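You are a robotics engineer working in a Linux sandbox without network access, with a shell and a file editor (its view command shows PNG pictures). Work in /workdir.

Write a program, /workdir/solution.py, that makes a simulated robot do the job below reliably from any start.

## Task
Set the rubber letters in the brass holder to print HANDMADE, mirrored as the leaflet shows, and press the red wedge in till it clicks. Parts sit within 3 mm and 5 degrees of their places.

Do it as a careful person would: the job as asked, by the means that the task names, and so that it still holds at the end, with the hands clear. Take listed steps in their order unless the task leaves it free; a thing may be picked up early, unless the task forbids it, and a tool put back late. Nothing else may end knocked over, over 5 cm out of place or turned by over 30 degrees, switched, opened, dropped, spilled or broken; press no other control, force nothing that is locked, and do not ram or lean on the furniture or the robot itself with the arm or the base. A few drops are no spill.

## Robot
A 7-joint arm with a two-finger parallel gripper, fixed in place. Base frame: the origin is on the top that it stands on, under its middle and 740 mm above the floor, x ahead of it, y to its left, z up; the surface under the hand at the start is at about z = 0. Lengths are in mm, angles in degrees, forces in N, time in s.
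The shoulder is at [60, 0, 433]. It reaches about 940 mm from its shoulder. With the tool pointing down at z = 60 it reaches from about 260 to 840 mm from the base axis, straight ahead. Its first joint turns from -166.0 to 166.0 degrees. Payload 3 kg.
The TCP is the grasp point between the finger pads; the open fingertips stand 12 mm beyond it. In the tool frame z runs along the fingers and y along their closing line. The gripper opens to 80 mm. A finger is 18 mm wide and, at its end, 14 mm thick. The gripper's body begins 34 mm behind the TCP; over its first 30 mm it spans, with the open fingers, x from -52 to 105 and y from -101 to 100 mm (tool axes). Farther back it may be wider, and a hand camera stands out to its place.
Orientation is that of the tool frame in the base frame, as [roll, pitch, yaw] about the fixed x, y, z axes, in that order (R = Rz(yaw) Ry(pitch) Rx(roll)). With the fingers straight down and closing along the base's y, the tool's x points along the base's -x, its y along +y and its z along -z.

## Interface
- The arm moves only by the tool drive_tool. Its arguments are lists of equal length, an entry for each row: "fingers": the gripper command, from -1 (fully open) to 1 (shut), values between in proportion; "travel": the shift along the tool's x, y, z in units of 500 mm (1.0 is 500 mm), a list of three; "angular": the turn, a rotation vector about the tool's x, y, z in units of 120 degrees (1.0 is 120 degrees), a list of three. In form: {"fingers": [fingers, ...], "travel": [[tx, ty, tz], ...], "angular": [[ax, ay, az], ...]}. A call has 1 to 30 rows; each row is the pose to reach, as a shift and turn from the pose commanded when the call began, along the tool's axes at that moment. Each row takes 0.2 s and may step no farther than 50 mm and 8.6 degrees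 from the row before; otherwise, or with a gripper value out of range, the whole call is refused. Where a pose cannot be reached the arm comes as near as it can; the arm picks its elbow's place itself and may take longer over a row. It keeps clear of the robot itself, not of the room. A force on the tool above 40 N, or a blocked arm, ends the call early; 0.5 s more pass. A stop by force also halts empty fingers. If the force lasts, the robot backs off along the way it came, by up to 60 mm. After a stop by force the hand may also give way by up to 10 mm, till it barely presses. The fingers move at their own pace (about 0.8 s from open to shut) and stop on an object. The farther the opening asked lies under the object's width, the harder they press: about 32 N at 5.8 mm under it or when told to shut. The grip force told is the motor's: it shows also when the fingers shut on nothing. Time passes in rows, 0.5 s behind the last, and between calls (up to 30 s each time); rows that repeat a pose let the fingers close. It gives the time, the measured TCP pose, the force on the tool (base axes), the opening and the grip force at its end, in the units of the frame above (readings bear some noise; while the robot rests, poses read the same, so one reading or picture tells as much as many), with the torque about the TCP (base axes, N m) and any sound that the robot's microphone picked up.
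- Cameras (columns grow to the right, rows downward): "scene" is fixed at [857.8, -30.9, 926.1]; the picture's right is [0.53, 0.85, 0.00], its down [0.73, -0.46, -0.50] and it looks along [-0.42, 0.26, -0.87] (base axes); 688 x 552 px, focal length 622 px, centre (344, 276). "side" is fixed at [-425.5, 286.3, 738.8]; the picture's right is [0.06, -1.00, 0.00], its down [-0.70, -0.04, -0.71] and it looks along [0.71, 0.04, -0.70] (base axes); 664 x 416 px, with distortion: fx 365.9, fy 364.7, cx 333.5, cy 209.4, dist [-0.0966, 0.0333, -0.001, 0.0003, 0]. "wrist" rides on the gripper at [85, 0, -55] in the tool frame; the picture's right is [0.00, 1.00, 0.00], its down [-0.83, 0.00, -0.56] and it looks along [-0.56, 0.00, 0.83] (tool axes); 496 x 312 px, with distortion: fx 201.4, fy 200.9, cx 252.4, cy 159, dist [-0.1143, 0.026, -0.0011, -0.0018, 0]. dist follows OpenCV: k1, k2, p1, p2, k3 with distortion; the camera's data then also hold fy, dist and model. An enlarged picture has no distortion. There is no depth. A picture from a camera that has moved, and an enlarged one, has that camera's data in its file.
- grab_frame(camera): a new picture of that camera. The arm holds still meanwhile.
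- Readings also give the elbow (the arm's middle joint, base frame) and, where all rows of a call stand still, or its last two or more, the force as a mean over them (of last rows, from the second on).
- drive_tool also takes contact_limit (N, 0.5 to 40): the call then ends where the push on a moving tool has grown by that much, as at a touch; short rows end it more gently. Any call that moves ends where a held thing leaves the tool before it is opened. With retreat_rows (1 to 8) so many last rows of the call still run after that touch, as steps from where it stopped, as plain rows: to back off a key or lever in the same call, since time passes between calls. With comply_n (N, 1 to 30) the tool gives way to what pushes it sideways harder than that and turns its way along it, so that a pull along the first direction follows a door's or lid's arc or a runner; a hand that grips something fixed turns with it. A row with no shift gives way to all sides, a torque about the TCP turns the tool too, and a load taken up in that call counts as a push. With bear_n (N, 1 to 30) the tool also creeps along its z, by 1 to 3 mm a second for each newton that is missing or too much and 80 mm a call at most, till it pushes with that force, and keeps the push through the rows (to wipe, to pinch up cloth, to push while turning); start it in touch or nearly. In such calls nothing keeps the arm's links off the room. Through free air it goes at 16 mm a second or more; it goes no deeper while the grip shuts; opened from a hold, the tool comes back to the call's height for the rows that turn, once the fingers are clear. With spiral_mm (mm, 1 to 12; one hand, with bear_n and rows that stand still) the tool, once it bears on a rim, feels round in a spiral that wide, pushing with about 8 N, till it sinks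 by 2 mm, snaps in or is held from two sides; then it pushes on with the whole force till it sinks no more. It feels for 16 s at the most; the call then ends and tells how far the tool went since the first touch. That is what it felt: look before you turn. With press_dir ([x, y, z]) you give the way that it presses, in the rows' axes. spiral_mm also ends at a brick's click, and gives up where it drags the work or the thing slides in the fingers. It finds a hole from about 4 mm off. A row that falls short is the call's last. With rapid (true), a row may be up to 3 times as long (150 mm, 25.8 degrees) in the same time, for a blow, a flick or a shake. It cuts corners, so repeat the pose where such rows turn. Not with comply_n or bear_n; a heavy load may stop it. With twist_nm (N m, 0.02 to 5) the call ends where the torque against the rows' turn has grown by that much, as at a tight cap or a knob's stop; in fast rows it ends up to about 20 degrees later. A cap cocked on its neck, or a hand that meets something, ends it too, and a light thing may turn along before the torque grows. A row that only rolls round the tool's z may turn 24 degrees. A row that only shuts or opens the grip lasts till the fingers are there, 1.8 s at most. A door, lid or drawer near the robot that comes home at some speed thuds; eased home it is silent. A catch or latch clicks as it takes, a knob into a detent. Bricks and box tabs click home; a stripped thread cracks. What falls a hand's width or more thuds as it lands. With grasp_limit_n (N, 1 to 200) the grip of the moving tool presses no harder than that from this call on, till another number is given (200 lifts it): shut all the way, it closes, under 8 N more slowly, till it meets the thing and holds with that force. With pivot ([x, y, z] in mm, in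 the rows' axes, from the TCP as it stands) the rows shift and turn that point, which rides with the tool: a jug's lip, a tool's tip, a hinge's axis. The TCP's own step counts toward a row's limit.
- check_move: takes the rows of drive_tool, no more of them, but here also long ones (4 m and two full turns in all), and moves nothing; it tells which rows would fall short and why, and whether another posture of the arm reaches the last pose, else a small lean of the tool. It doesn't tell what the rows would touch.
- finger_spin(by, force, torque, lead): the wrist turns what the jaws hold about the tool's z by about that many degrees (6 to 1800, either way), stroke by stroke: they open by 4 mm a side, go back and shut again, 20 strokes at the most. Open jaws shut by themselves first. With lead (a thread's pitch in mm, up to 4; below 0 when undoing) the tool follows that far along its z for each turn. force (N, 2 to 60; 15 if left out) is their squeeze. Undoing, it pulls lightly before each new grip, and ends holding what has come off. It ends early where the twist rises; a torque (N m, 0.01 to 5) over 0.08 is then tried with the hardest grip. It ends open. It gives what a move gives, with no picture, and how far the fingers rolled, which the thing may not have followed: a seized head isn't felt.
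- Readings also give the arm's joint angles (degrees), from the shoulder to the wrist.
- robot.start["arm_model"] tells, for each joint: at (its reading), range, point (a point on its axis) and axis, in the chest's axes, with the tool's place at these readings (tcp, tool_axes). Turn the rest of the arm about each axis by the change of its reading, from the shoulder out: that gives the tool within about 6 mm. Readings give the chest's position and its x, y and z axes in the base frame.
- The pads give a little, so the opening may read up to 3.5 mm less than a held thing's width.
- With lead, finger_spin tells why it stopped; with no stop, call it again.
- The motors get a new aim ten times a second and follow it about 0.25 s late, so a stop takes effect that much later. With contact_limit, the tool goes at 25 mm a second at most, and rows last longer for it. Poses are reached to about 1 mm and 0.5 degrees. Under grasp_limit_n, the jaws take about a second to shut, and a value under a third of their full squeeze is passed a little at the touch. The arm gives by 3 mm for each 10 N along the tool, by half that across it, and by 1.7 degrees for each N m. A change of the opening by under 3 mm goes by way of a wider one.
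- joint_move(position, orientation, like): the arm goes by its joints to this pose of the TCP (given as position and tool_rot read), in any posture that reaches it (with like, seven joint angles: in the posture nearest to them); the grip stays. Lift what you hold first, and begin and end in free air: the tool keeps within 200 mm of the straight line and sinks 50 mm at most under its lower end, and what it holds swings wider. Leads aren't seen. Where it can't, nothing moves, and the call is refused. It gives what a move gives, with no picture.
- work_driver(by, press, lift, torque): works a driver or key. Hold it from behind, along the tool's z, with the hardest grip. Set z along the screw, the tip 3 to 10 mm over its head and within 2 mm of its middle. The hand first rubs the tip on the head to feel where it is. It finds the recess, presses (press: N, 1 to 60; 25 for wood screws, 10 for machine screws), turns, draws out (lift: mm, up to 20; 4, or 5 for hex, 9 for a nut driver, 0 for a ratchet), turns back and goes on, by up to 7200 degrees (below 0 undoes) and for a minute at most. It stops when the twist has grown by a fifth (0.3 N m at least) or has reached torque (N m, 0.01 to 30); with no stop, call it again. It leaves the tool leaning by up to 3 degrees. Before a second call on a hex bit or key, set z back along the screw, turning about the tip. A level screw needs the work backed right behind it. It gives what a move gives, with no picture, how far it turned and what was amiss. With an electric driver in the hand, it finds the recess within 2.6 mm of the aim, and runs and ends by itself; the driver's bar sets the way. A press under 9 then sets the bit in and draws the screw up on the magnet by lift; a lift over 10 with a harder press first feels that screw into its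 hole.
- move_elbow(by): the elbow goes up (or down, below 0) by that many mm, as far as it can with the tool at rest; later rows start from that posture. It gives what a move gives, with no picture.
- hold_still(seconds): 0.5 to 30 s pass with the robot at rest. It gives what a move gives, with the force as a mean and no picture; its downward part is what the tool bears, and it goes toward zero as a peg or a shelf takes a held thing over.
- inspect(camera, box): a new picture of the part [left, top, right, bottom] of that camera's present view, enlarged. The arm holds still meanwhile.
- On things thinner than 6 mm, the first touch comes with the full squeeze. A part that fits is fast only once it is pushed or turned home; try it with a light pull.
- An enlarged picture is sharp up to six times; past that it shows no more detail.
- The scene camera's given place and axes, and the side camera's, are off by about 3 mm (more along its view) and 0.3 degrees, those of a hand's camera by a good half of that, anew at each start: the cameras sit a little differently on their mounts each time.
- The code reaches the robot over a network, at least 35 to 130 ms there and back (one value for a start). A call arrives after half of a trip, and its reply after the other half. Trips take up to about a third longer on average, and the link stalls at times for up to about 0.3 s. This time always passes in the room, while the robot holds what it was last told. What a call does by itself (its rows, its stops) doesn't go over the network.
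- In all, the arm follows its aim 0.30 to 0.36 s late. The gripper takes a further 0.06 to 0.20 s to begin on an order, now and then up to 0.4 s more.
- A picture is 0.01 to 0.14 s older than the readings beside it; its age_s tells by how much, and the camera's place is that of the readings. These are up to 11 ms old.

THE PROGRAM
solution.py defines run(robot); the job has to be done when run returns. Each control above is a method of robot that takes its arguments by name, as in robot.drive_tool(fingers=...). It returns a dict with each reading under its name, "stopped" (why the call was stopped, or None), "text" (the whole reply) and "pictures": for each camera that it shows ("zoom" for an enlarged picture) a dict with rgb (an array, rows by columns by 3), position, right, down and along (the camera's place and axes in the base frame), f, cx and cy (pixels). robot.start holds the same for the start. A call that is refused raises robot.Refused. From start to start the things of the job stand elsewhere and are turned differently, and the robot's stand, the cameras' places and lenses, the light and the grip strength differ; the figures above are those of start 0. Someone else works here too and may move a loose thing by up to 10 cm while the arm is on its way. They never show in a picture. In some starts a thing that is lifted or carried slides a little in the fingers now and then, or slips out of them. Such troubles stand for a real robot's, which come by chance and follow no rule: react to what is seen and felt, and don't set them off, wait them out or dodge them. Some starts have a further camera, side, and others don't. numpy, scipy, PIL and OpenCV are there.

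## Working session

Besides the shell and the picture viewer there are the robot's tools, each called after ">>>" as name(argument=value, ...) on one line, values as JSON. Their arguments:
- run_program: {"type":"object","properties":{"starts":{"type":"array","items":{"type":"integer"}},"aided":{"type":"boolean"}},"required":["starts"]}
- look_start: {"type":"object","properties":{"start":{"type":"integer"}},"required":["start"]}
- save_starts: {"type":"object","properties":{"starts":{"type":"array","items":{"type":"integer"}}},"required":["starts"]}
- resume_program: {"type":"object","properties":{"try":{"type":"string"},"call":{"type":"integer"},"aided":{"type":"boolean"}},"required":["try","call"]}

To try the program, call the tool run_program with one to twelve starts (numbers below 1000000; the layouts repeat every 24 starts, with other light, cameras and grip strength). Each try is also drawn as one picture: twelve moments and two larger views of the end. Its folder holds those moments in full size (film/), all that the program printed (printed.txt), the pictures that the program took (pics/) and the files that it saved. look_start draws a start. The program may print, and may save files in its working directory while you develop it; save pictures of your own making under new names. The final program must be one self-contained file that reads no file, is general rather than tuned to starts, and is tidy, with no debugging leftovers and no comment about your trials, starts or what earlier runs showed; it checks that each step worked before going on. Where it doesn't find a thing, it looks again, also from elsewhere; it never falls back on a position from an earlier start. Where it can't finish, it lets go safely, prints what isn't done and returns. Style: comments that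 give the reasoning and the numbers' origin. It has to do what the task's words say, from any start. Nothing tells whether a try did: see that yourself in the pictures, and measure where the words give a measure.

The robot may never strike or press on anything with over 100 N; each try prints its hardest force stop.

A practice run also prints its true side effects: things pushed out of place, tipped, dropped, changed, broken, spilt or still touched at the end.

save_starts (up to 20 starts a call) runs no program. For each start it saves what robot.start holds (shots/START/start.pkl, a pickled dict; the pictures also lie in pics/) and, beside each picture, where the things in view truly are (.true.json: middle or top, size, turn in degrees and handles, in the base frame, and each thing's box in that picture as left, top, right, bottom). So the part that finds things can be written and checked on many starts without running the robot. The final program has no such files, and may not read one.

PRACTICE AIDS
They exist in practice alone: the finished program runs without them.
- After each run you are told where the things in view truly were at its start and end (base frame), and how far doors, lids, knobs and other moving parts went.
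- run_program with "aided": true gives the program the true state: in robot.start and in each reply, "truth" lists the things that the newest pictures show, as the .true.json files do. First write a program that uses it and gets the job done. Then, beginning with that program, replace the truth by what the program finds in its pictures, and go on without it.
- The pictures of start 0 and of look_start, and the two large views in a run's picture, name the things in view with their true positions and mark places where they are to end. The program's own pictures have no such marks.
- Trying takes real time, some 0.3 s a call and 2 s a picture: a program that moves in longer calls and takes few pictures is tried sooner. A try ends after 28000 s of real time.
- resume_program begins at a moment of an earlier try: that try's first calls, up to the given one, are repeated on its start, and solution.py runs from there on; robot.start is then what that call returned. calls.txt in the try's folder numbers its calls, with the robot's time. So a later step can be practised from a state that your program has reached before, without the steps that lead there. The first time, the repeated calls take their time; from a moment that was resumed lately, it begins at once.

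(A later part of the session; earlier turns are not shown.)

View /workdir/pics/m0.png

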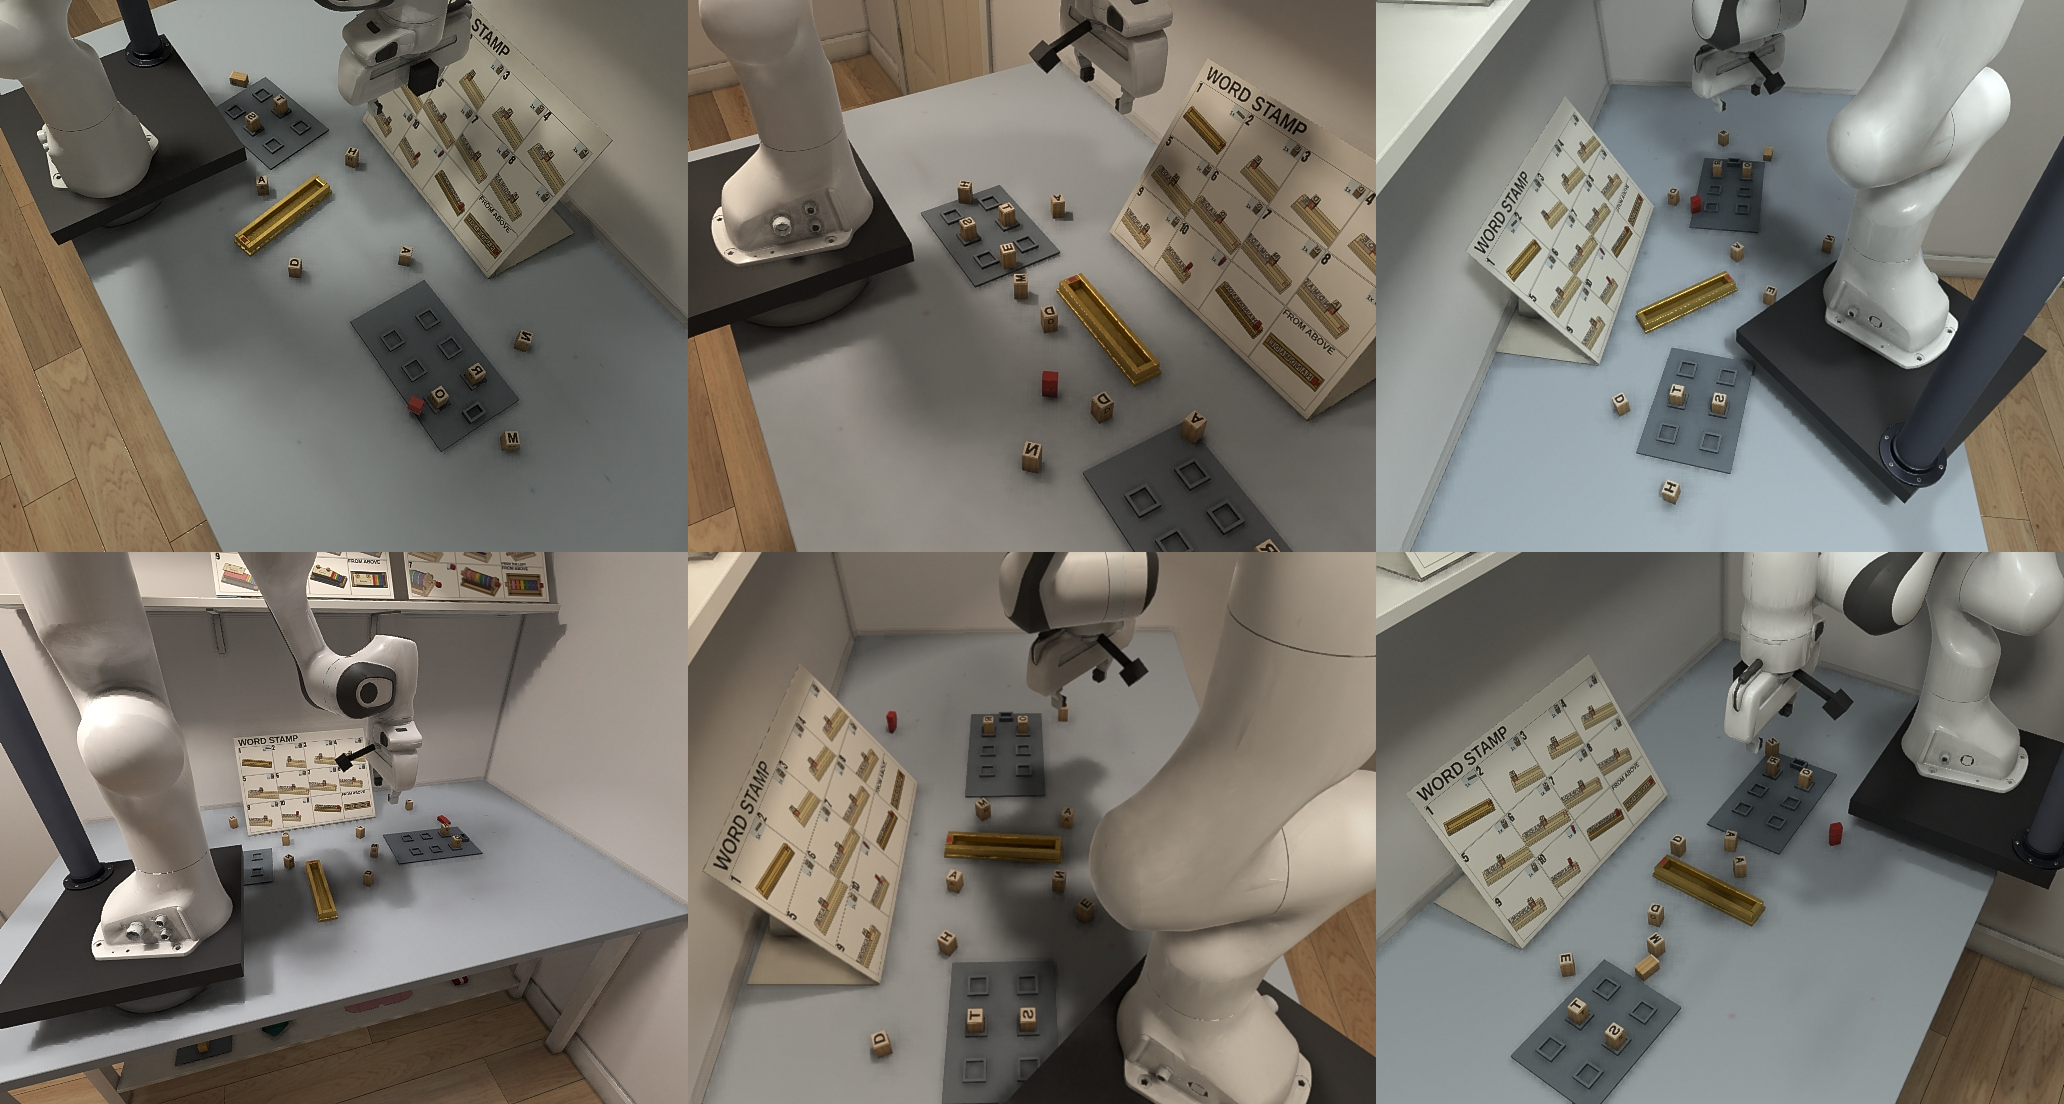

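View /workdir/pics/m1.png

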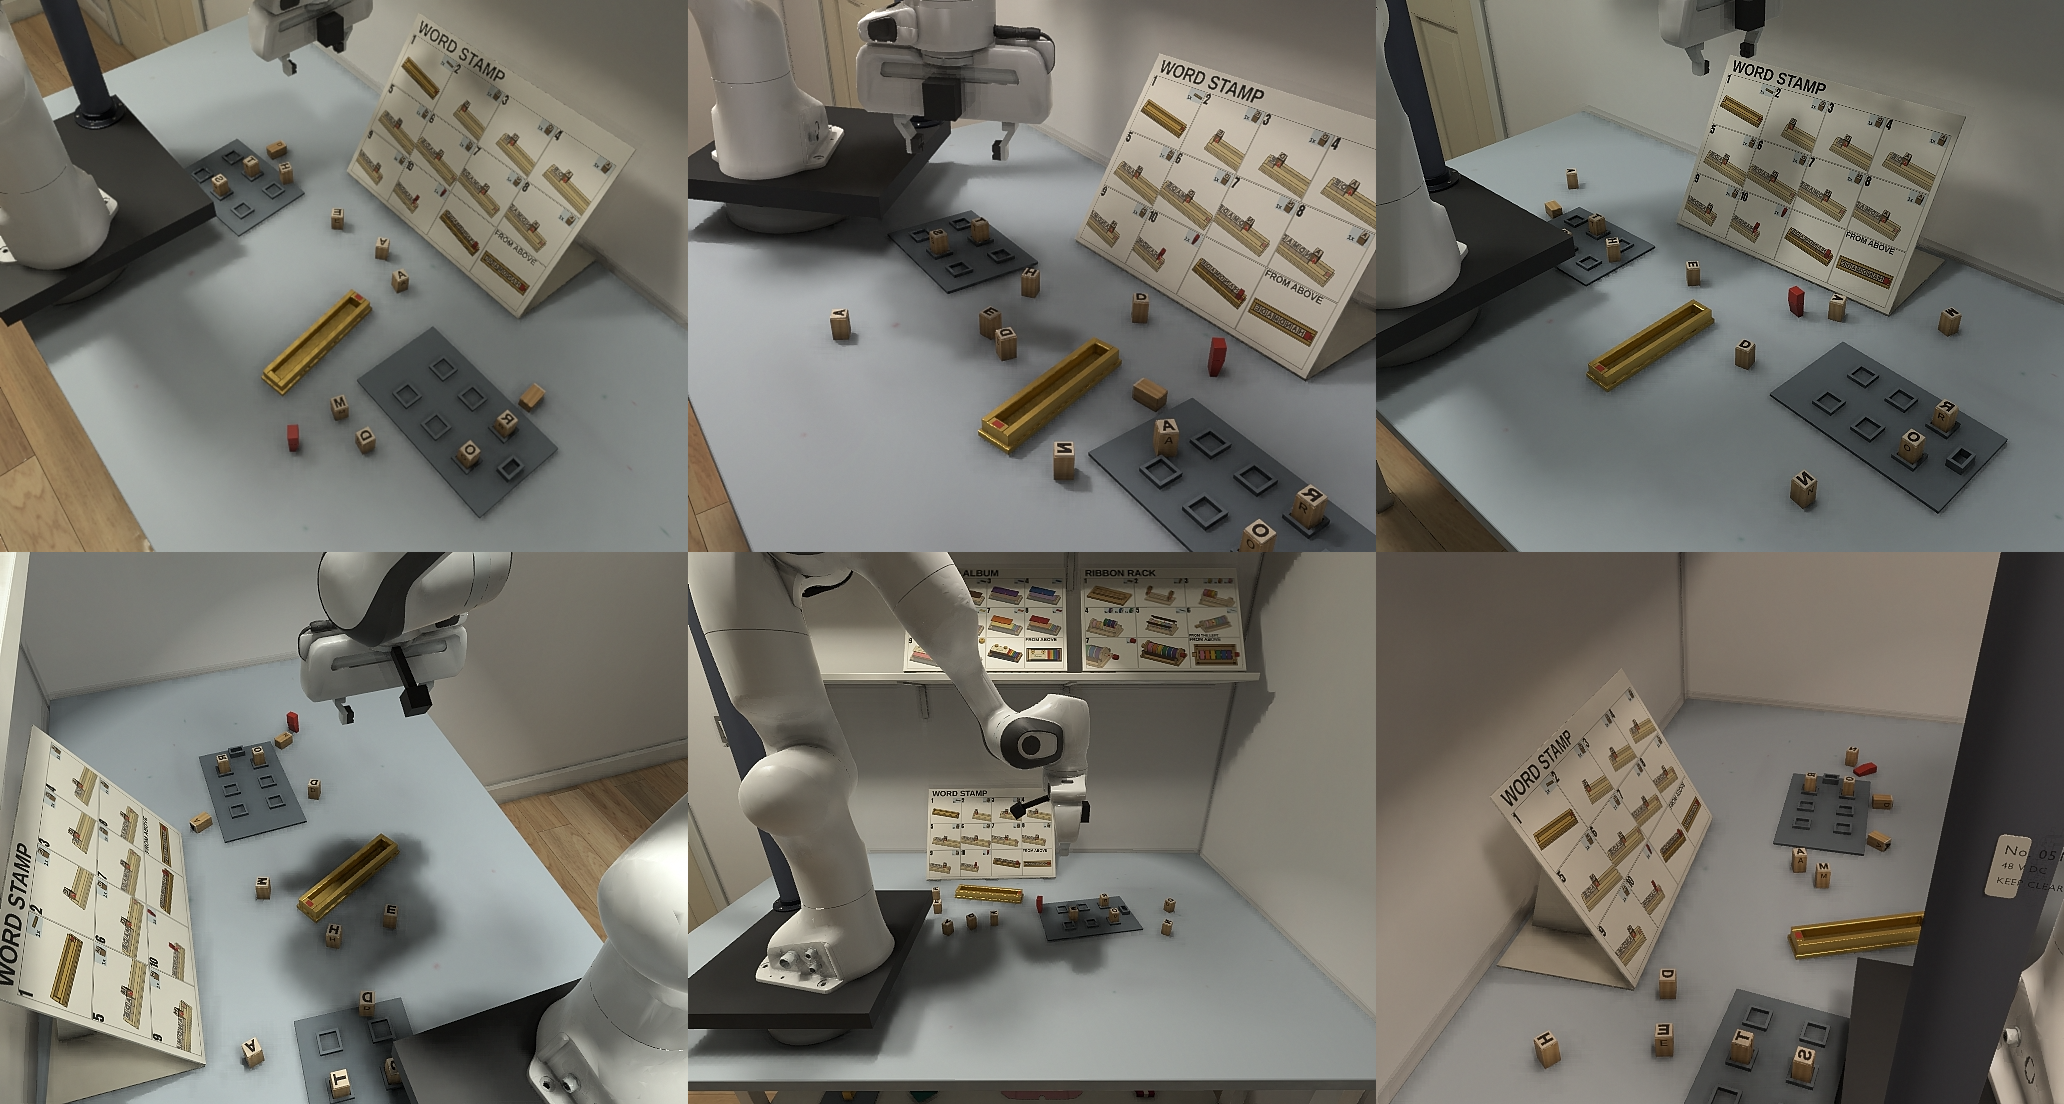

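View /workdir/pics/m2.png

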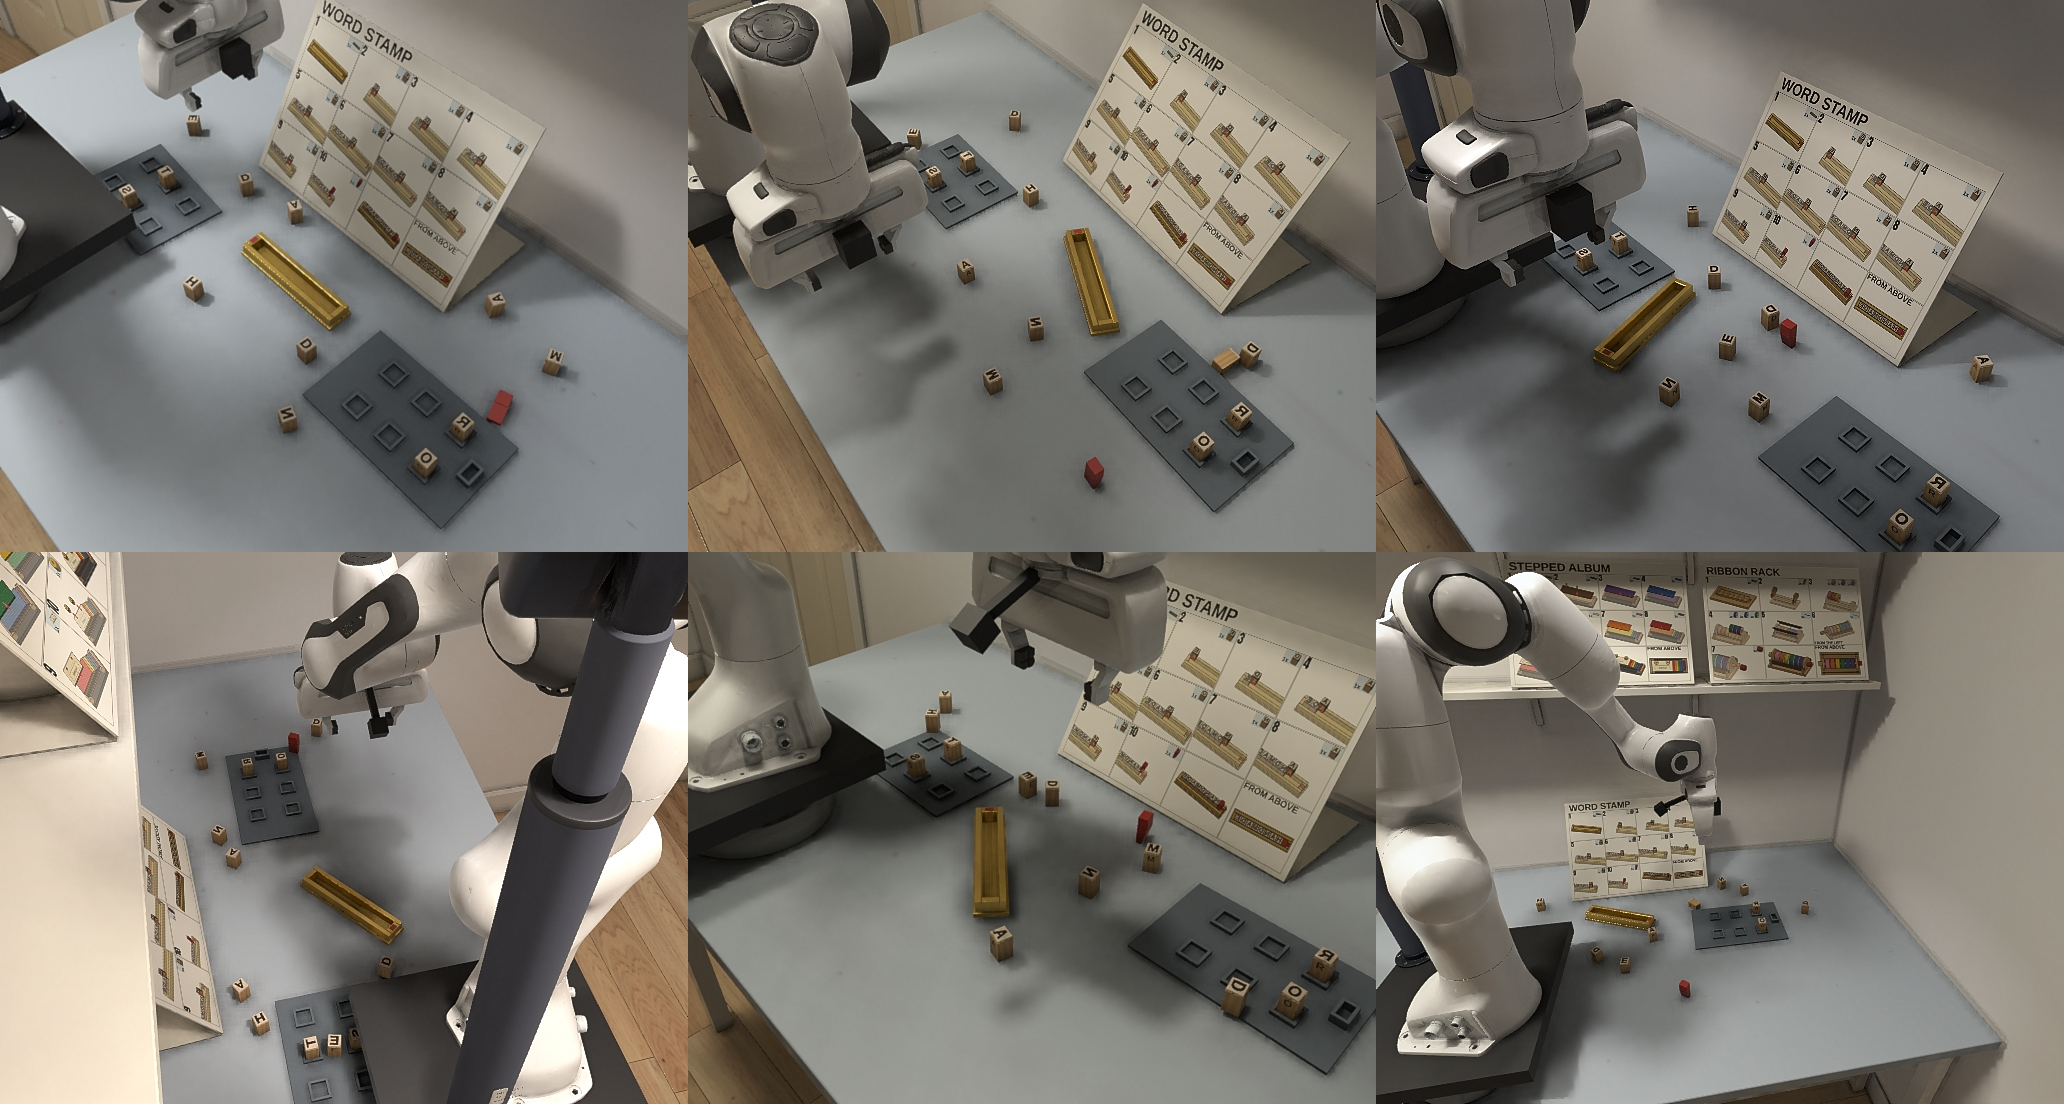

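View /workdir/pics/m3.png

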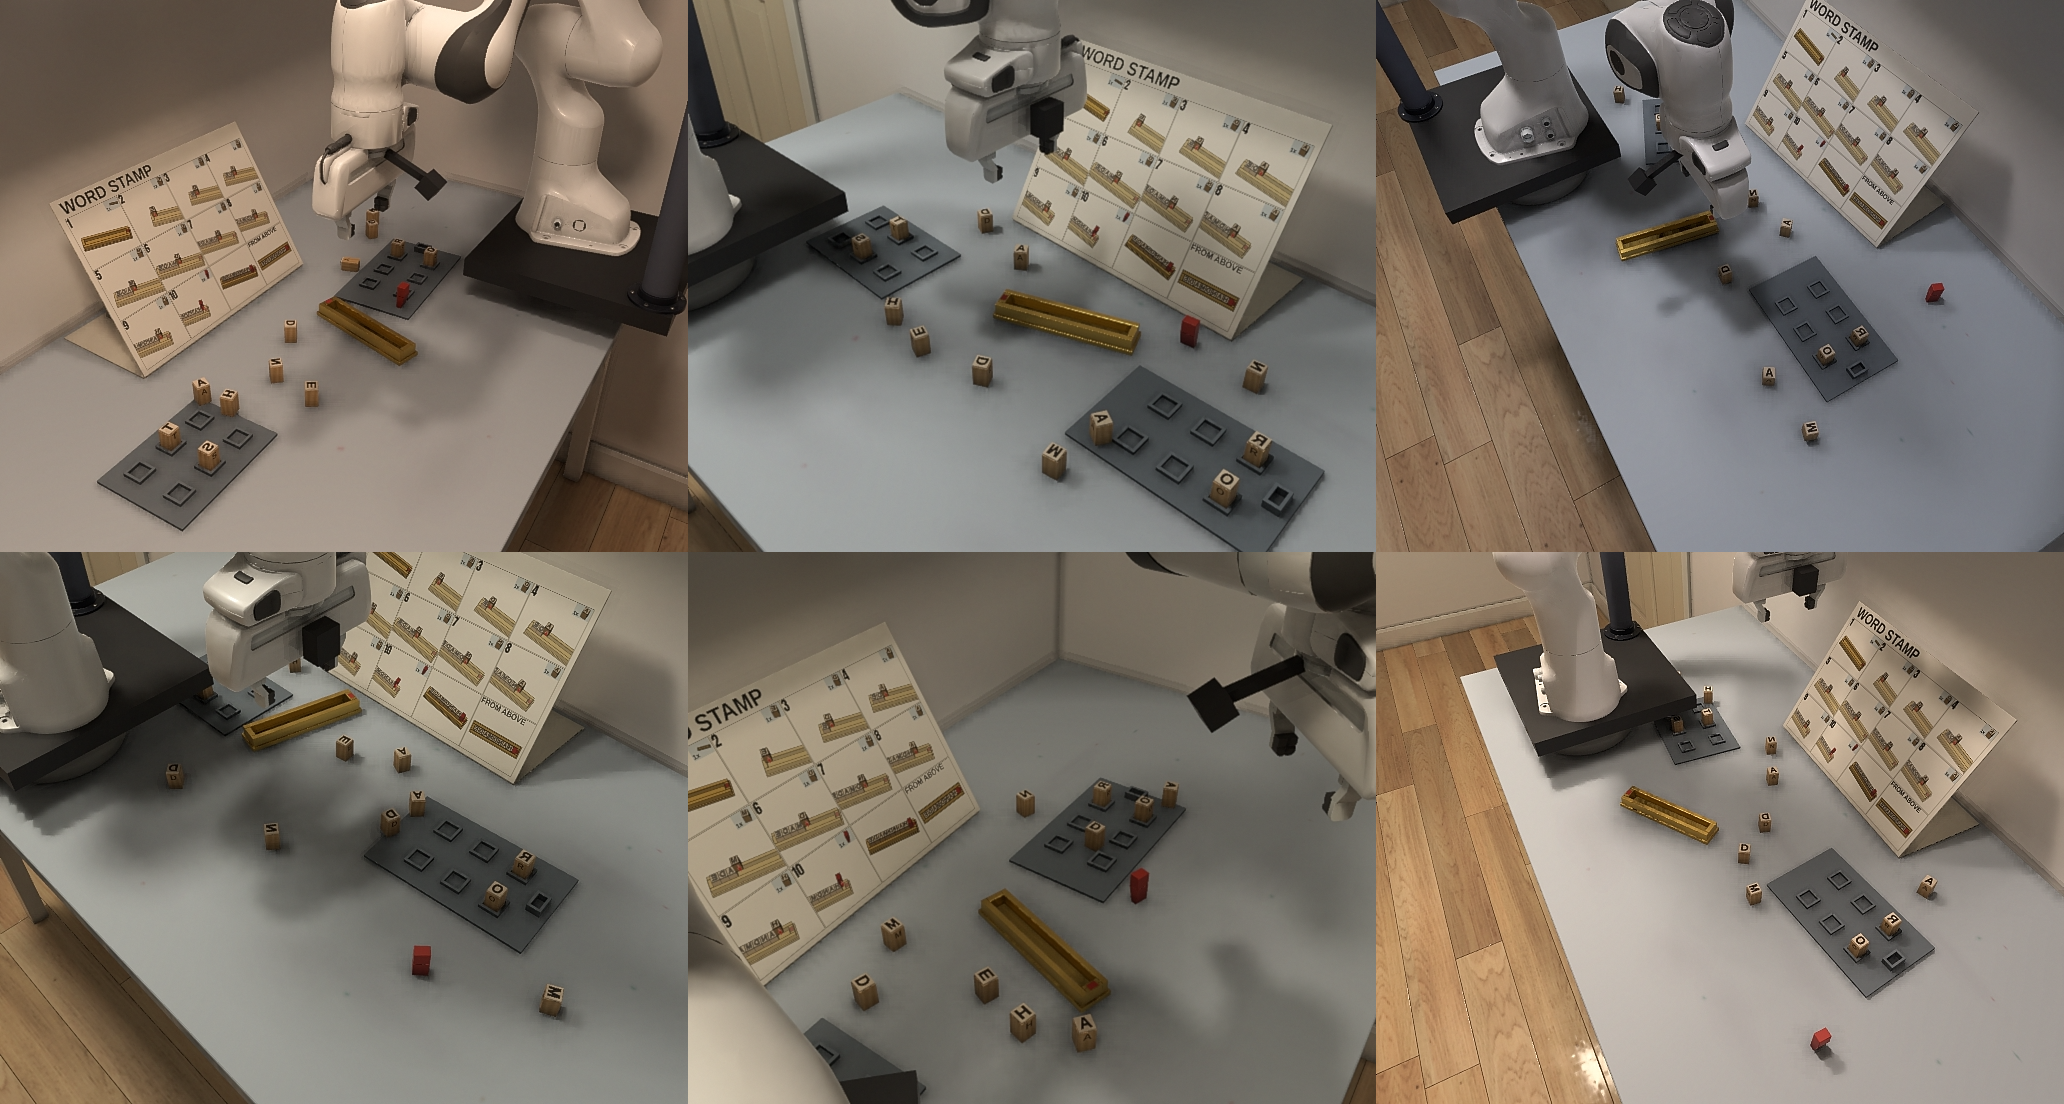

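```bash
cd /workdir; cat > solution.py <<'E'
import numpy as np, cv2
def run(robot):
    print(robot.start.get('truth'))
    for box in ([325,90,480,230],[440,130,640,260],[320,180,480,290],[440,220,600,340],[470,250,580,330],[290,270,470,370],[490,305,520,350]):
        r=robot.inspect(camera='scene',box=box)
        print({k:v for k,v in r.items() if k not in('pictures','truth')})
        for c,p in r['pictures'].items(): print(c,{a:(b.shape if a=='rgb' else b) for a,b in p.items()})
E
```

```text
(no output)
```

>>> run_program(starts=[19], aided=true)

```text
start 19: the program ran to its end; ended at 1 s after 7 calls; force stops 0; side effects: none; picture: runs/004_start19/film.png
truly, at the start (base frame, mm): brass letter holder middle [511.0, 301.0, 13.0], turned -159.0 degrees; rubber letter e middle [404.0, 135.0, 18.0], turned -21.0 degrees; rubber letter d middle [502.0, 152.0, 18.0], turned 116.0 degrees; rubber letter a middle [671.0, 177.0, 24.0], turned -30.0 degrees; rubber letter m middle [661.0, 110.0, 18.0], turned -171.0 degrees; rubber letter d middle [259.0, 391.0, 18.0], turned 64.0 degrees; rubber letter n middle [754.0, 377.0, 18.0], turned -84.0 degrees; rubber letter a middle [370.0, 359.0, 18.0], turned 34.0 degrees; rubber letter h middle [331.0, 149.0, 18.0], turned -139.0 degrees; red wedge middle [651.0, 385.0, 22.0], turned -82.0 degrees; word stamp leaflet middle [483.0, 530.0, 133.0], turned -1.0 degrees; rubber letter t middle [185.0, 277.0, 24.0], turned -2.0 degrees; rubber letter s middle [183.0, 207.0, 24.0], turned -2.0 degrees; first letter board middle [184.0, 242.0, 6.0], turned -2.0 degrees; second letter board middle [758.0, 235.0, 9.0], turned 1.0 degrees; rubber letter r middle [817.0, 271.0, 24.0], turned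 1.0 degrees
truly, at the end (base frame, mm): brass letter holder middle [511.0, 301.0, 13.0], turned -159.0 degrees; rubber letter e middle [404.0, 135.0, 18.0], turned -21.0 degrees; rubber letter d middle [502.0, 152.0, 18.0], turned 116.0 degrees; rubber letter a middle [671.0, 177.0, 24.0], turned -30.0 degrees; rubber letter m middle [661.0, 110.0, 18.0], turned -171.0 degrees; rubber letter d middle [259.0, 391.0, 18.0], turned 64.0 degrees; rubber letter n middle [754.0, 377.0, 18.0], turned -84.0 degrees; rubber letter a middle [370.0, 359.0, 18.0], turned 34.0 degrees; rubber letter h middle [331.0, 149.0, 18.0], turned -139.0 degrees; red wedge middle [651.0, 385.0, 22.0], turned -82.0 degrees; word stamp leaflet middle [483.0, 530.0, 133.0], turned -1.0 degrees; rubber letter t middle [185.0, 277.0, 24.0], turned -2.0 degrees; rubber letter s middle [183.0, 207.0, 24.0], turned -2.0 degrees; first letter board middle [184.0, 242.0, 6.0], turned -2.0 degrees; second letter board middle [758.0, 235.0, 9.0], turned 1.0 degrees; rubber letter r middle [817.0, 271.0, 24.0], turned 1.0 degrees
  ]), 'down': array([ 0.4144, -0.4421, -0.7955]), 'along': array([-0.544 ,  0.5804, -0.606 ]), 'f': 2989.9, 'cx': 113.3, 'cy': 733.4, 'age_s': 0.027, 'rgb': (552, 688, 3)}
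{'stopped': None, 'text': '3.44 times; it has an f, cx and cy of its own', '3.44 times; it has an f, cx and cy of its own': ''}
zoom {'position': array([1008.5, -296.7,  686.2]), 'right': array([0.7296, 0.6839, 0.    ]), 'down': array([ 0.4144, -0.4421, -0.7955]), 'along': array([-0.544 ,  0.5804, -0.606 ]), 'f': 2608.6, 'cx': -330.2, 'cy': 554.6, 'age_s': 0.03, 'rgb': (552, 688, 3)}
{'stopped': None, 'text': '4.30 times; it has an f, cx and cy of its own', '4.30 times; it has an f, cx and cy of its own': ''}
zoom {'position': array([1008.5, -296.7,  686.2]), 'right': array([0.7296, 0.6839, 0.    ]), 'down': array([ 0.4144, -0.4421, -0.7955]), 'along': array([-0.544 ,  0.5804, -0.606 ]), 'f': 3260.7, 'cx': 103.2, 'cy': 452.3, 'age_s': 0.024, 'rgb': (552, 688, 3)}
{'stopped': None, 'text': '4.30 times; it has an f, cx and cy of its own', '4.30 times; it has an f, cx and cy of its own': ''}
zoom {'position': array([1008.5, -296.7,  686.2]), 'right': array([0.7296, 0.6839, 0.    ]), 'down': array([ 0.4144, -0.4421, -0.7955]), 'along': array([-0.544 ,  0.5804, -0.606 ]), 'f': 3260.7, 'cx': -412.8, 'cy': 258.8, 'age_s': 0.027, 'rgb': (552, 688, 3)}
{'stopped': None, 'text': '6.25 times; it has an f, cx and cy of its own', '6.25 times; it has an f, cx and cy of its own': ''}
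zoom {'position': array([1008.5, -296.7,  686.2]), 'right': array([0.7296, 0.6839, 0.    ]), 'down': array([ 0.4144, -0.4421, -0.7955]), 'along': array([-0.544 ,  0.5804, -0.606 ]), 'f': 4742.8, 'cx': -788.1, 'cy': 188.4, 'age_s': 0.03, 'rgb': (552, 688, 3)}
{'stopped': None, 'text': '3.82 times; it has an f, cx and cy of its own', '3.82 times; it has an f, cx and cy of its own': ''}
zoom {'position': array([1008.5, -296.7,  686.2]), 'right': array([0.7296, 0.6839, 0.    ]), 'down': array([ 0.4144, -0.4421, -0.7955]), 'along': array([-0.544 ,  0.5804, -0.606 ]), 'f': 2898.4, 'cx': 206.4, 'cy': 107.8, 'age_s': 0.043, 'rgb': (552, 688, 3)}
{'stopped': None, 'text': '12.27 times; it has an f, cx and cy of its own', '12.27 times; it has an f, cx and cy of its own': ''}
zoom {'position': array([1008.5, -296.7,  686.2]), 'right': array([0.7296, 0.6839, 0.    ]), 'down': array([ 0.4144, -0.4421, -0.7955]), 'along': array([-0.544 ,  0.5804, -0.606 ]), 'f': 9301.9, 'cx': -1630.9, 'cy': -355.7, 'age_s': 0.036, 'rgb': (552, 688, 3)}
```

```bash
cd /workdir; ls runs/004_start19 runs/004_start19/pics; head -c 1500 runs/004_start19/printed.txt; cat runs/004_start19/calls.txt; python3 - <<'E'
import cv2,numpy as np,glob
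f=sorted(glob.glob('/workdir/runs/004_start19/pics/*zoom*.png'))
ims=[cv2.imread(x) for x in f]
cv2.imwrite('/workdir/pics/z.png',np.vstack([np.hstack(ims[:3]),np.hstack(ims[4:7])]))
E
```

```text
runs/004_start19:
calls.txt
film
film.png
pics
printed.txt
solution.py

runs/004_start19/pics:
000_scene.json
000_scene.png
000_side.json
000_side.png
000_wrist.json
000_wrist.png
001_zoom.json
001_zoom.png
002_zoom.json
002_zoom.png
003_zoom.json
003_zoom.png
004_zoom.json
004_zoom.png
005_zoom.json
005_zoom.png
006_zoom.json
006_zoom.png
007_zoom.json
007_zoom.png
[{'name': 'brass letter holder', 'centre': [511.0, 301.0, 13.0], 'size': [200.0, 44.0, 25.0], 'yaw': -159.0, 'tilt': 0, 'foot_top_z': [0.0, 25.0]}, {'name': 'rubber letter e', 'centre': [404.0, 135.0, 18.0], 'size': [20.0, 20.0, 36.0], 'yaw': -21.0, 'tilt': 0, 'foot_top_z': [0.0, 36.0]}, {'name': 'rubber letter d', 'centre': [502.0, 152.0, 18.0], 'size': [20.0, 20.0, 36.0], 'yaw': 116.0, 'tilt': 0, 'foot_top_z': [0.0, 36.0]}, {'name': 'rubber letter a', 'centre': [671.0, 177.0, 24.0], 'size': [20.0, 20.0, 36.0], 'yaw': -30.0, 'tilt': 0, 'foot_top_z': [6.0, 42.0]}, {'name': 'rubber letter m', 'centre': [661.0, 110.0, 18.0], 'size': [20.0, 20.0, 36.0], 'yaw': -171.0, 'tilt': 0, 'foot_top_z': [0.0, 36.0]}, {'name': 'rubber letter d', 'centre': [259.0, 391.0, 18.0], 'size': [20.0, 20.0, 36.0], 'yaw': 64.0, 'tilt': 0, 'foot_top_z': [0.0, 36.0]}, {'name': 'rubber letter n', 'centre': [754.0, 377.0, 18.0], 'size': [20.0, 20.0, 36.0], 'yaw': -84.0, 'tilt': 0, 'foot_top_z': [0.0, 36.0]}, {'name': 'rubber letter a', 'centre': [370.0, 359.0, 18.0], 'size': [20.0, 20.0, 36.0], 'yaw': 34.0, 'tilt': 0, 'foot_top_z': [0.0, 36.0]}, {'name': 'rubber letter h', 'centre': [331.0, 149.0, 18.0], 'size': [20.0, 20.0, 36.0], 'yaw': -139.0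, 'tilt': 0, 'foot_top_z': [0.0, 36.0]}, {'name': 'red wedge', 'centre': [651.0, 385.0, 22.0], 'size': [15.0, 20.0, 44.0], 'yaw': -82.0, 'tilt': 0, 'foot_top_z': [0.0, 44.0]}, {'name': 'word stamp leaflet', 'centre': [483.0, 530.0, 133.0], 'size': [420.0, 193.0, 261 0.1 s inspect
2 0.2 s inspect
3 0.2 s inspect
4 0.3 s inspect
5 0.4 s inspect
6 0.5 s inspect
7 0.5 s inspect
```

View /workdir/pics/z.png

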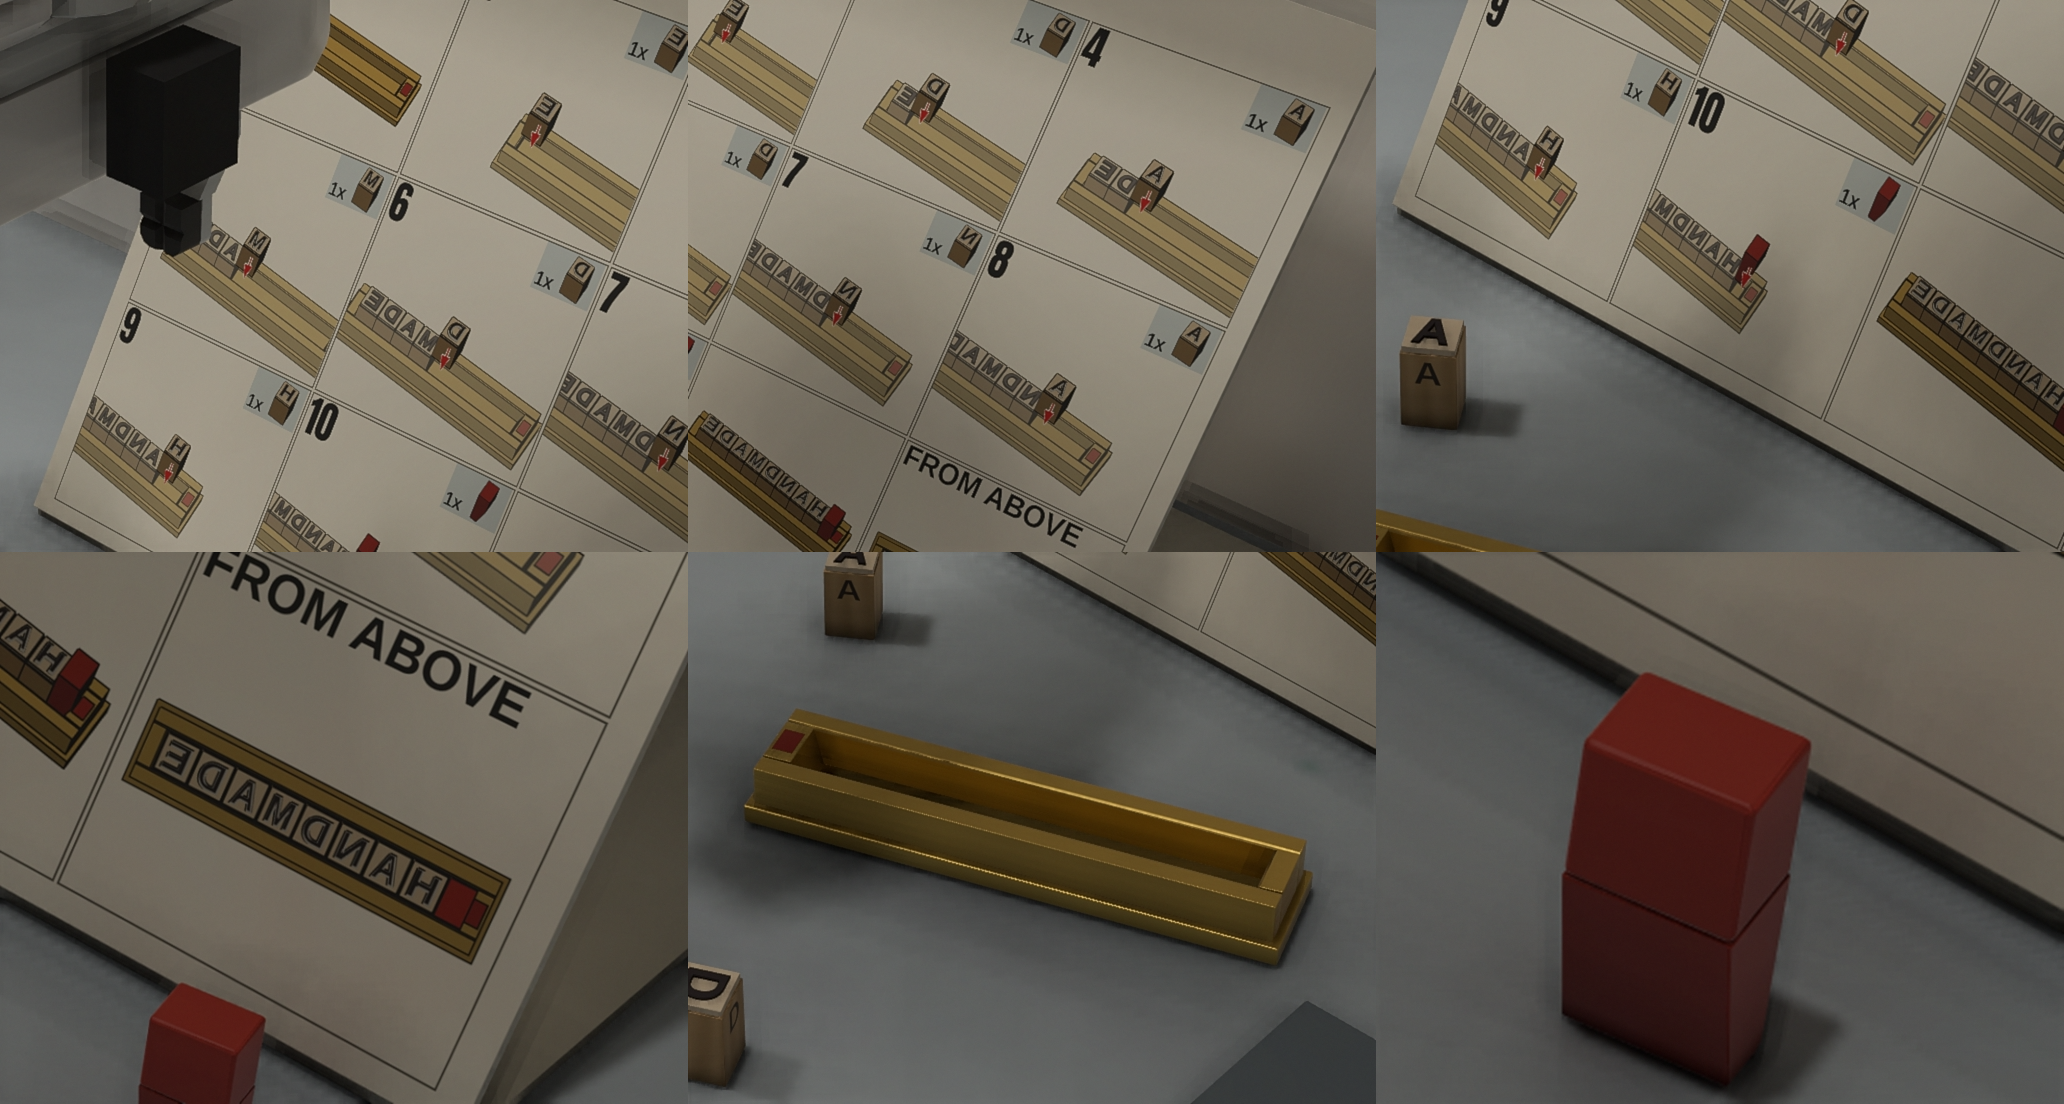

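```bash
mkdir -p /workdir/dev; cd /workdir; cat > dev/x0.py <<'E'
import numpy as np, cv2, time, pickle
from scipy.spatial.transform import Rotation as Rot
CAM_P=np.array([85.,0,-55]); 
def pose_of(r):
    return np.array(r['position'],float), Rot.from_euler('xyz',r['tool_rot'],degrees=True).as_matrix()
def down(yaw,tilt=0):
    # yaw: direction of tool x in base; tilt about tool y
    c,s=np.cos(np.radians(yaw)),np.sin(np.radians(yaw))
    R=np.array([[c,s,0],[s,-c,0],[0,0,-1.]])
    return R@Rot.from_euler('y',tilt,degrees=True).as_matrix()
class A:
    def __init__(s,robot):
        s.r=robot; s.last=robot.start; s.f=-1.; s.shots=[]
    def move(s,p,R=None,step=40,ang=7,show=True,**kw):
        p0,R0=pose_of(s.last)
        if R is None: R=R0
        d=R0.T@(np.array(p,float)-p0); w=Rot.from_matrix(R0.T@R).as_rotvec(degrees=True)
        n=int(max(1,np.ceil(np.linalg.norm(d)/step),np.ceil(np.linalg.norm(w)/ang)))
        k=min(n,30)
        t=time.time()
        r=s.r.drive_tool(fingers=[s.f]*k,travel=[list(d*(i+1)/n/500) for i in range(k)],angular=[list(w*(i+1)/n/120) for i in range(k)],**kw)
        s.last=r
        p1,R1=pose_of(r)
        if show: print('move',np.round(p,1),'err',np.round(p1-p,2),np.round(Rot.from_matrix(R1@R.T).as_rotvec(degrees=True),2),'F',r['force'],'t',r['time_s'],r['stopped'],list(r.get('pictures',{})),'q',r['joint angles'],'real %.1f'%(time.time()-t))
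        if k<n and not r['stopped']: return s.move(p,R,step,ang,show,**kw)
        return r
    def grip(s,mm,**kw):
        s.f=float(np.clip(1-mm/40,-1,1))
        r=s.r.drive_tool(fingers=[s.f],travel=[[0,0,0]],angular=[[0,0,0]],**kw); s.last=r
        print('grip',mm,r['opening'],r['gripper_force'],r['force'],r['time_s'],r['stopped'])
        return r
    def zoom(s,pt,size,tag=''):
        p,R=pose_of(s.last)
        w=s.r.start['pictures']['wrist']; p0,R0=pose_of(s.r.start)
        C=R@R0.T@np.array([w['right'],w['down'],w['along']]).T; c=p+R@R0.T@(w['position']-p0)
        x=C.T@(np.array(pt,float)-c)
        uv=cv2.projectPoints(x[None],np.zeros(3),np.zeros(3),np.array([[w['f'],0,w['cx']],[0,w['fy'],w['cy']],[0,0,1]]),np.array(w['dist']))[0].ravel()
        h=size/2*w['f']/x[2]
        box=[int(max(0,uv[0]-h*496/312)),int(max(0,uv[1]-h)),int(min(496,uv[0]+h*496/312)),int(min(312,uv[1]+h))]
        t=time.time()
        r=s.r.inspect(camera='wrist',box=box); z=r['pictures']['zoom']
        print('zoom',tag,box,z['rgb'].shape,z['f'],z['cx'],z['cy'],'real %.1f'%(time.time()-t))
        s.shots.append(dict(tag=tag,pic=z,last={k:v for k,v in s.last.items() if k!='pictures'},truth=r.get('truth')))
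        return z
    def frame(s,cam='wrist',tag=''):
        t=time.time()
        r=s.r.grab_frame(camera=cam); z=r['pictures'][cam]
        print('frame',tag,'real %.1f'%(time.time()-t))
        s.shots.append(dict(tag=tag,pic=z,last={k:v for k,v in s.last.items() if k!='pictures'},truth=r.get('truth')))
        return z
    def cam_at(s,target,yaw,dist,elev,tilt=0):
        R=down(yaw,tilt)
        d=np.array([np.cos(np.radians(yaw))*np.cos(np.radians(elev)),np.sin(np.radians(yaw))*np.cos(np.radians(elev)),np.sin(np.radians(elev))])
        return s.move(np.array(target)+dist*d-R@CAM_P,R)
    def save(s): pickle.dump(s.shots,open('shots.pkl','wb'))
E
cat dev/x0.py > solution.py; cat >> solution.py <<'E'
def run(robot):
    a=A(robot)
    H=np.array([511,301,13.])
    r=a.cam_at(H,180,260,80)
    print(r['text']); print(r.keys())
    a.frame(); a.zoom(H,160,'holder')
    u=np.array([np.cos(np.radians(-159)),np.sin(np.radians(-159)),0])
    for yaw in (201,111,291):
        for sgn in (1,-1):
            P=H+sgn*85*u
            a.cam_at(P,yaw,190,65 if yaw!=111 else 80)
            a.zoom(P,62,'end')
    for P in ([404,135,18],[502,152,18],[651,385,22]):
        for yaw in (180,250):
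            a.cam_at(P,yaw,170,56); a.zoom(P,55,'l')
    a.cam_at([330,100,0],180,450,88); a.frame()
    print(robot.check_move(fingers=[-1,-1],travel=[[0,0,0],[-1.5,0,0]],angular=[[0,0,0],[0,0,0]]))
    a.save()
E
```

```text
(no output)
```

>>> run_program(starts=[19])

```text
start 19: the program ran to its end; ended at 37 s after 30 calls; force stops 0; side effects: none; picture: runs/005_start19/film.png
truly, at the start (base frame, mm): brass letter holder middle [511.0, 301.0, 13.0], turned -159.0 degrees; rubber letter e middle [404.0, 135.0, 18.0], turned -21.0 degrees; rubber letter d middle [502.0, 152.0, 18.0], turned 116.0 degrees; rubber letter a middle [671.0, 177.0, 24.0], turned -30.0 degrees; rubber letter m middle [661.0, 110.0, 18.0], turned -171.0 degrees; rubber letter d middle [259.0, 391.0, 18.0], turned 64.0 degrees; rubber letter n middle [754.0, 377.0, 18.0], turned -84.0 degrees; rubber letter a middle [370.0, 359.0, 18.0], turned 34.0 degrees; rubber letter h middle [331.0, 149.0, 18.0], turned -139.0 degrees; red wedge middle [651.0, 385.0, 22.0], turned -82.0 degrees; word stamp leaflet middle [483.0, 530.0, 133.0], turned -1.0 degrees; rubber letter t middle [185.0, 277.0, 24.0], turned -2.0 degrees; rubber letter s middle [183.0, 207.0, 24.0], turned -2.0 degrees; first letter board middle [184.0, 242.0, 6.0], turned -2.0 degrees; second letter board middle [758.0, 235.0, 9.0], turned 1.0 degrees; rubber letter r middle [817.0, 271.0, 24.0], turned 1.0 degrees
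truly, at the end (base frame, mm): brass letter holder middle [511.0, 301.0, 13.0], turned -159.0 degrees; rubber letter e middle [404.0, 135.0, 18.0], turned -21.0 degrees; rubber letter d middle [502.0, 152.0, 18.0], turned 116.0 degrees; rubber letter a middle [671.0, 177.0, 24.0], turned -30.0 degrees; rubber letter m middle [661.0, 110.0, 18.0], turned -171.0 degrees; rubber letter d middle [259.0, 391.0, 18.0], turned 64.0 degrees; rubber letter n middle [754.0, 377.0, 18.0], turned -84.0 degrees; rubber letter a middle [370.0, 359.0, 18.0], turned 34.0 degrees; rubber letter h middle [331.0, 149.0, 18.0], turned -139.0 degrees; red wedge middle [651.0, 385.0, 22.0], turned -82.0 degrees; rubber letter s middle [183.0, 207.0, 24.0], turned -2.0 degrees
 None [] q [40.9, 38.5, -13.7, 110.1, 15.5, 33.4, 86.1] real 0.8
zoom end [194, 32, 309, 104] (312, 496, 3) 795.7 250.4 530.9 real 0.8
move [430.  274.9 130.2] err [114.14   5.37   9.5 ] [-7.00e-02  2.60e-01  1.15e+02] F [-0.4, 0.2, 0.0] t 12.9 None [] q [97.1, 72.3, -69.9, 117.1, 82.0, 64.5, 119.0] real 1.6
zoom end [151, 163, 232, 214] (312, 496, 3) 1177.7 614.6 -23.6 real 0.9
move [588.7 335.9 130.2] err [-44.47 -55.65   9.4 ] [-4.000e-02  3.700e-01  1.145e+02] F [-0.6, -0.1, 0.5] t 13.9 None [] q [98.8, 77.5, -72.9, 117.0, 85.9, 69.2, 119.1] real 0.6
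zoom end [185, 9, 311, 88] (312, 496, 3) 702.7 263.4 563.1 real 1.0
move [393.9 135.  103.9] err [ 0.66 -0.8  -0.94] [0.6 0.  0.1] F [-1.3, 1.0, 0.0] t 18.7 None [] q [114.8, 74.6, -67.2, 150.7, 103.0, 65.9, -35.8] real 1.9
zoom l [200, 124, 304, 190] (312, 496, 3) 937.9 249.4 165.1 real 0.9
move [400.6 125.5 103.9] err [ 0.04  1.36 -0.44] [-0.13 -0.06  0.1 ] F [-0.5, 0.1, 1.0] t 21.5 None [] q [116.3, 82.0, -68.3, 150.4, 105.1, 72.4, -105.0] real 1.2
zoom l [200, 123, 304, 189] (312, 496, 3) 937.9 249.4 169.8 real 1.1
move [491.9 152.  103.9] err [ 0.06 -0.9  -0.34] [-0.5  0.  -0.3] F [-0.2, -0.5, -0.3] t 24.4 None [] q [101.4, 81.7, -70.4, 134.3, 97.5, 70.0, -32.4] real 1.2
zoom l [202, 125, 306, 190] (312, 496, 3) 949.8 239.8 162.8 real 0.9
move [498.6 142.5 103.9] err [ 0.34 -0.14  0.46] [ 0.38 -0.14  0.2 ] F [-0.5, -0.2, 0.8] t 27.4 None [] q [99.2, 81.0, -70.3, 133.9, 97.6, 69.7, -104.7] real 1.4
zoom l [201, 124, 304, 189] (312, 496, 3) 952.5 247.0 167.6 real 1.2
move [640.9 385.  107.9] err [-0.04 -0.8   0.16] [-0.2  0.  -0.1] F [-0.6, 0.1, 0.6] t 30.5 None [] q [80.3, 83.8, -68.3, 82.7, 80.3, 69.4, 0.6] real 1.5
zoom l [202, 124, 305, 190] (312, 496, 3) 937.9 242.3 165.1 real 0.9
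move [647.6 375.5 107.9] err [-0.06  0.56 -0.54] [-0.09  0.03 -0.  ] F [-0.2, 0.2, -0.4] t 33.5 None [] q [78.2, 81.5, -65.6, 82.5, 77.4, 67.4, -69.9] real 1.6
zoom l [200, 124, 304, 190] (312, 496, 3) 937.9 249.4 165.1 real 1.1
move [399.3 100.  394.7] err [ 0.6  -1.   -0.53] [ 0.5 -0.  -0. ] F [0.3, 0.6, 0.1] t 36.7 None [] q [124.4, 71.9, -119.7, 150.6, 56.1, 88.0, -30.4] real 1.4
frame  real 1.0
{'stopped': None, 'text': 'would fall short: row 2 (row 2: the arm is stretched; short by 310.0 mm and 0.0 degrees; no clear posture reaches the last pose from here)', 'would fall short': 'row 2 (row 2: the arm is stretched; short by 310.0 mm and 0.0 degrees; no clear posture reaches the last pose from here)', 'pictures': {}}
```

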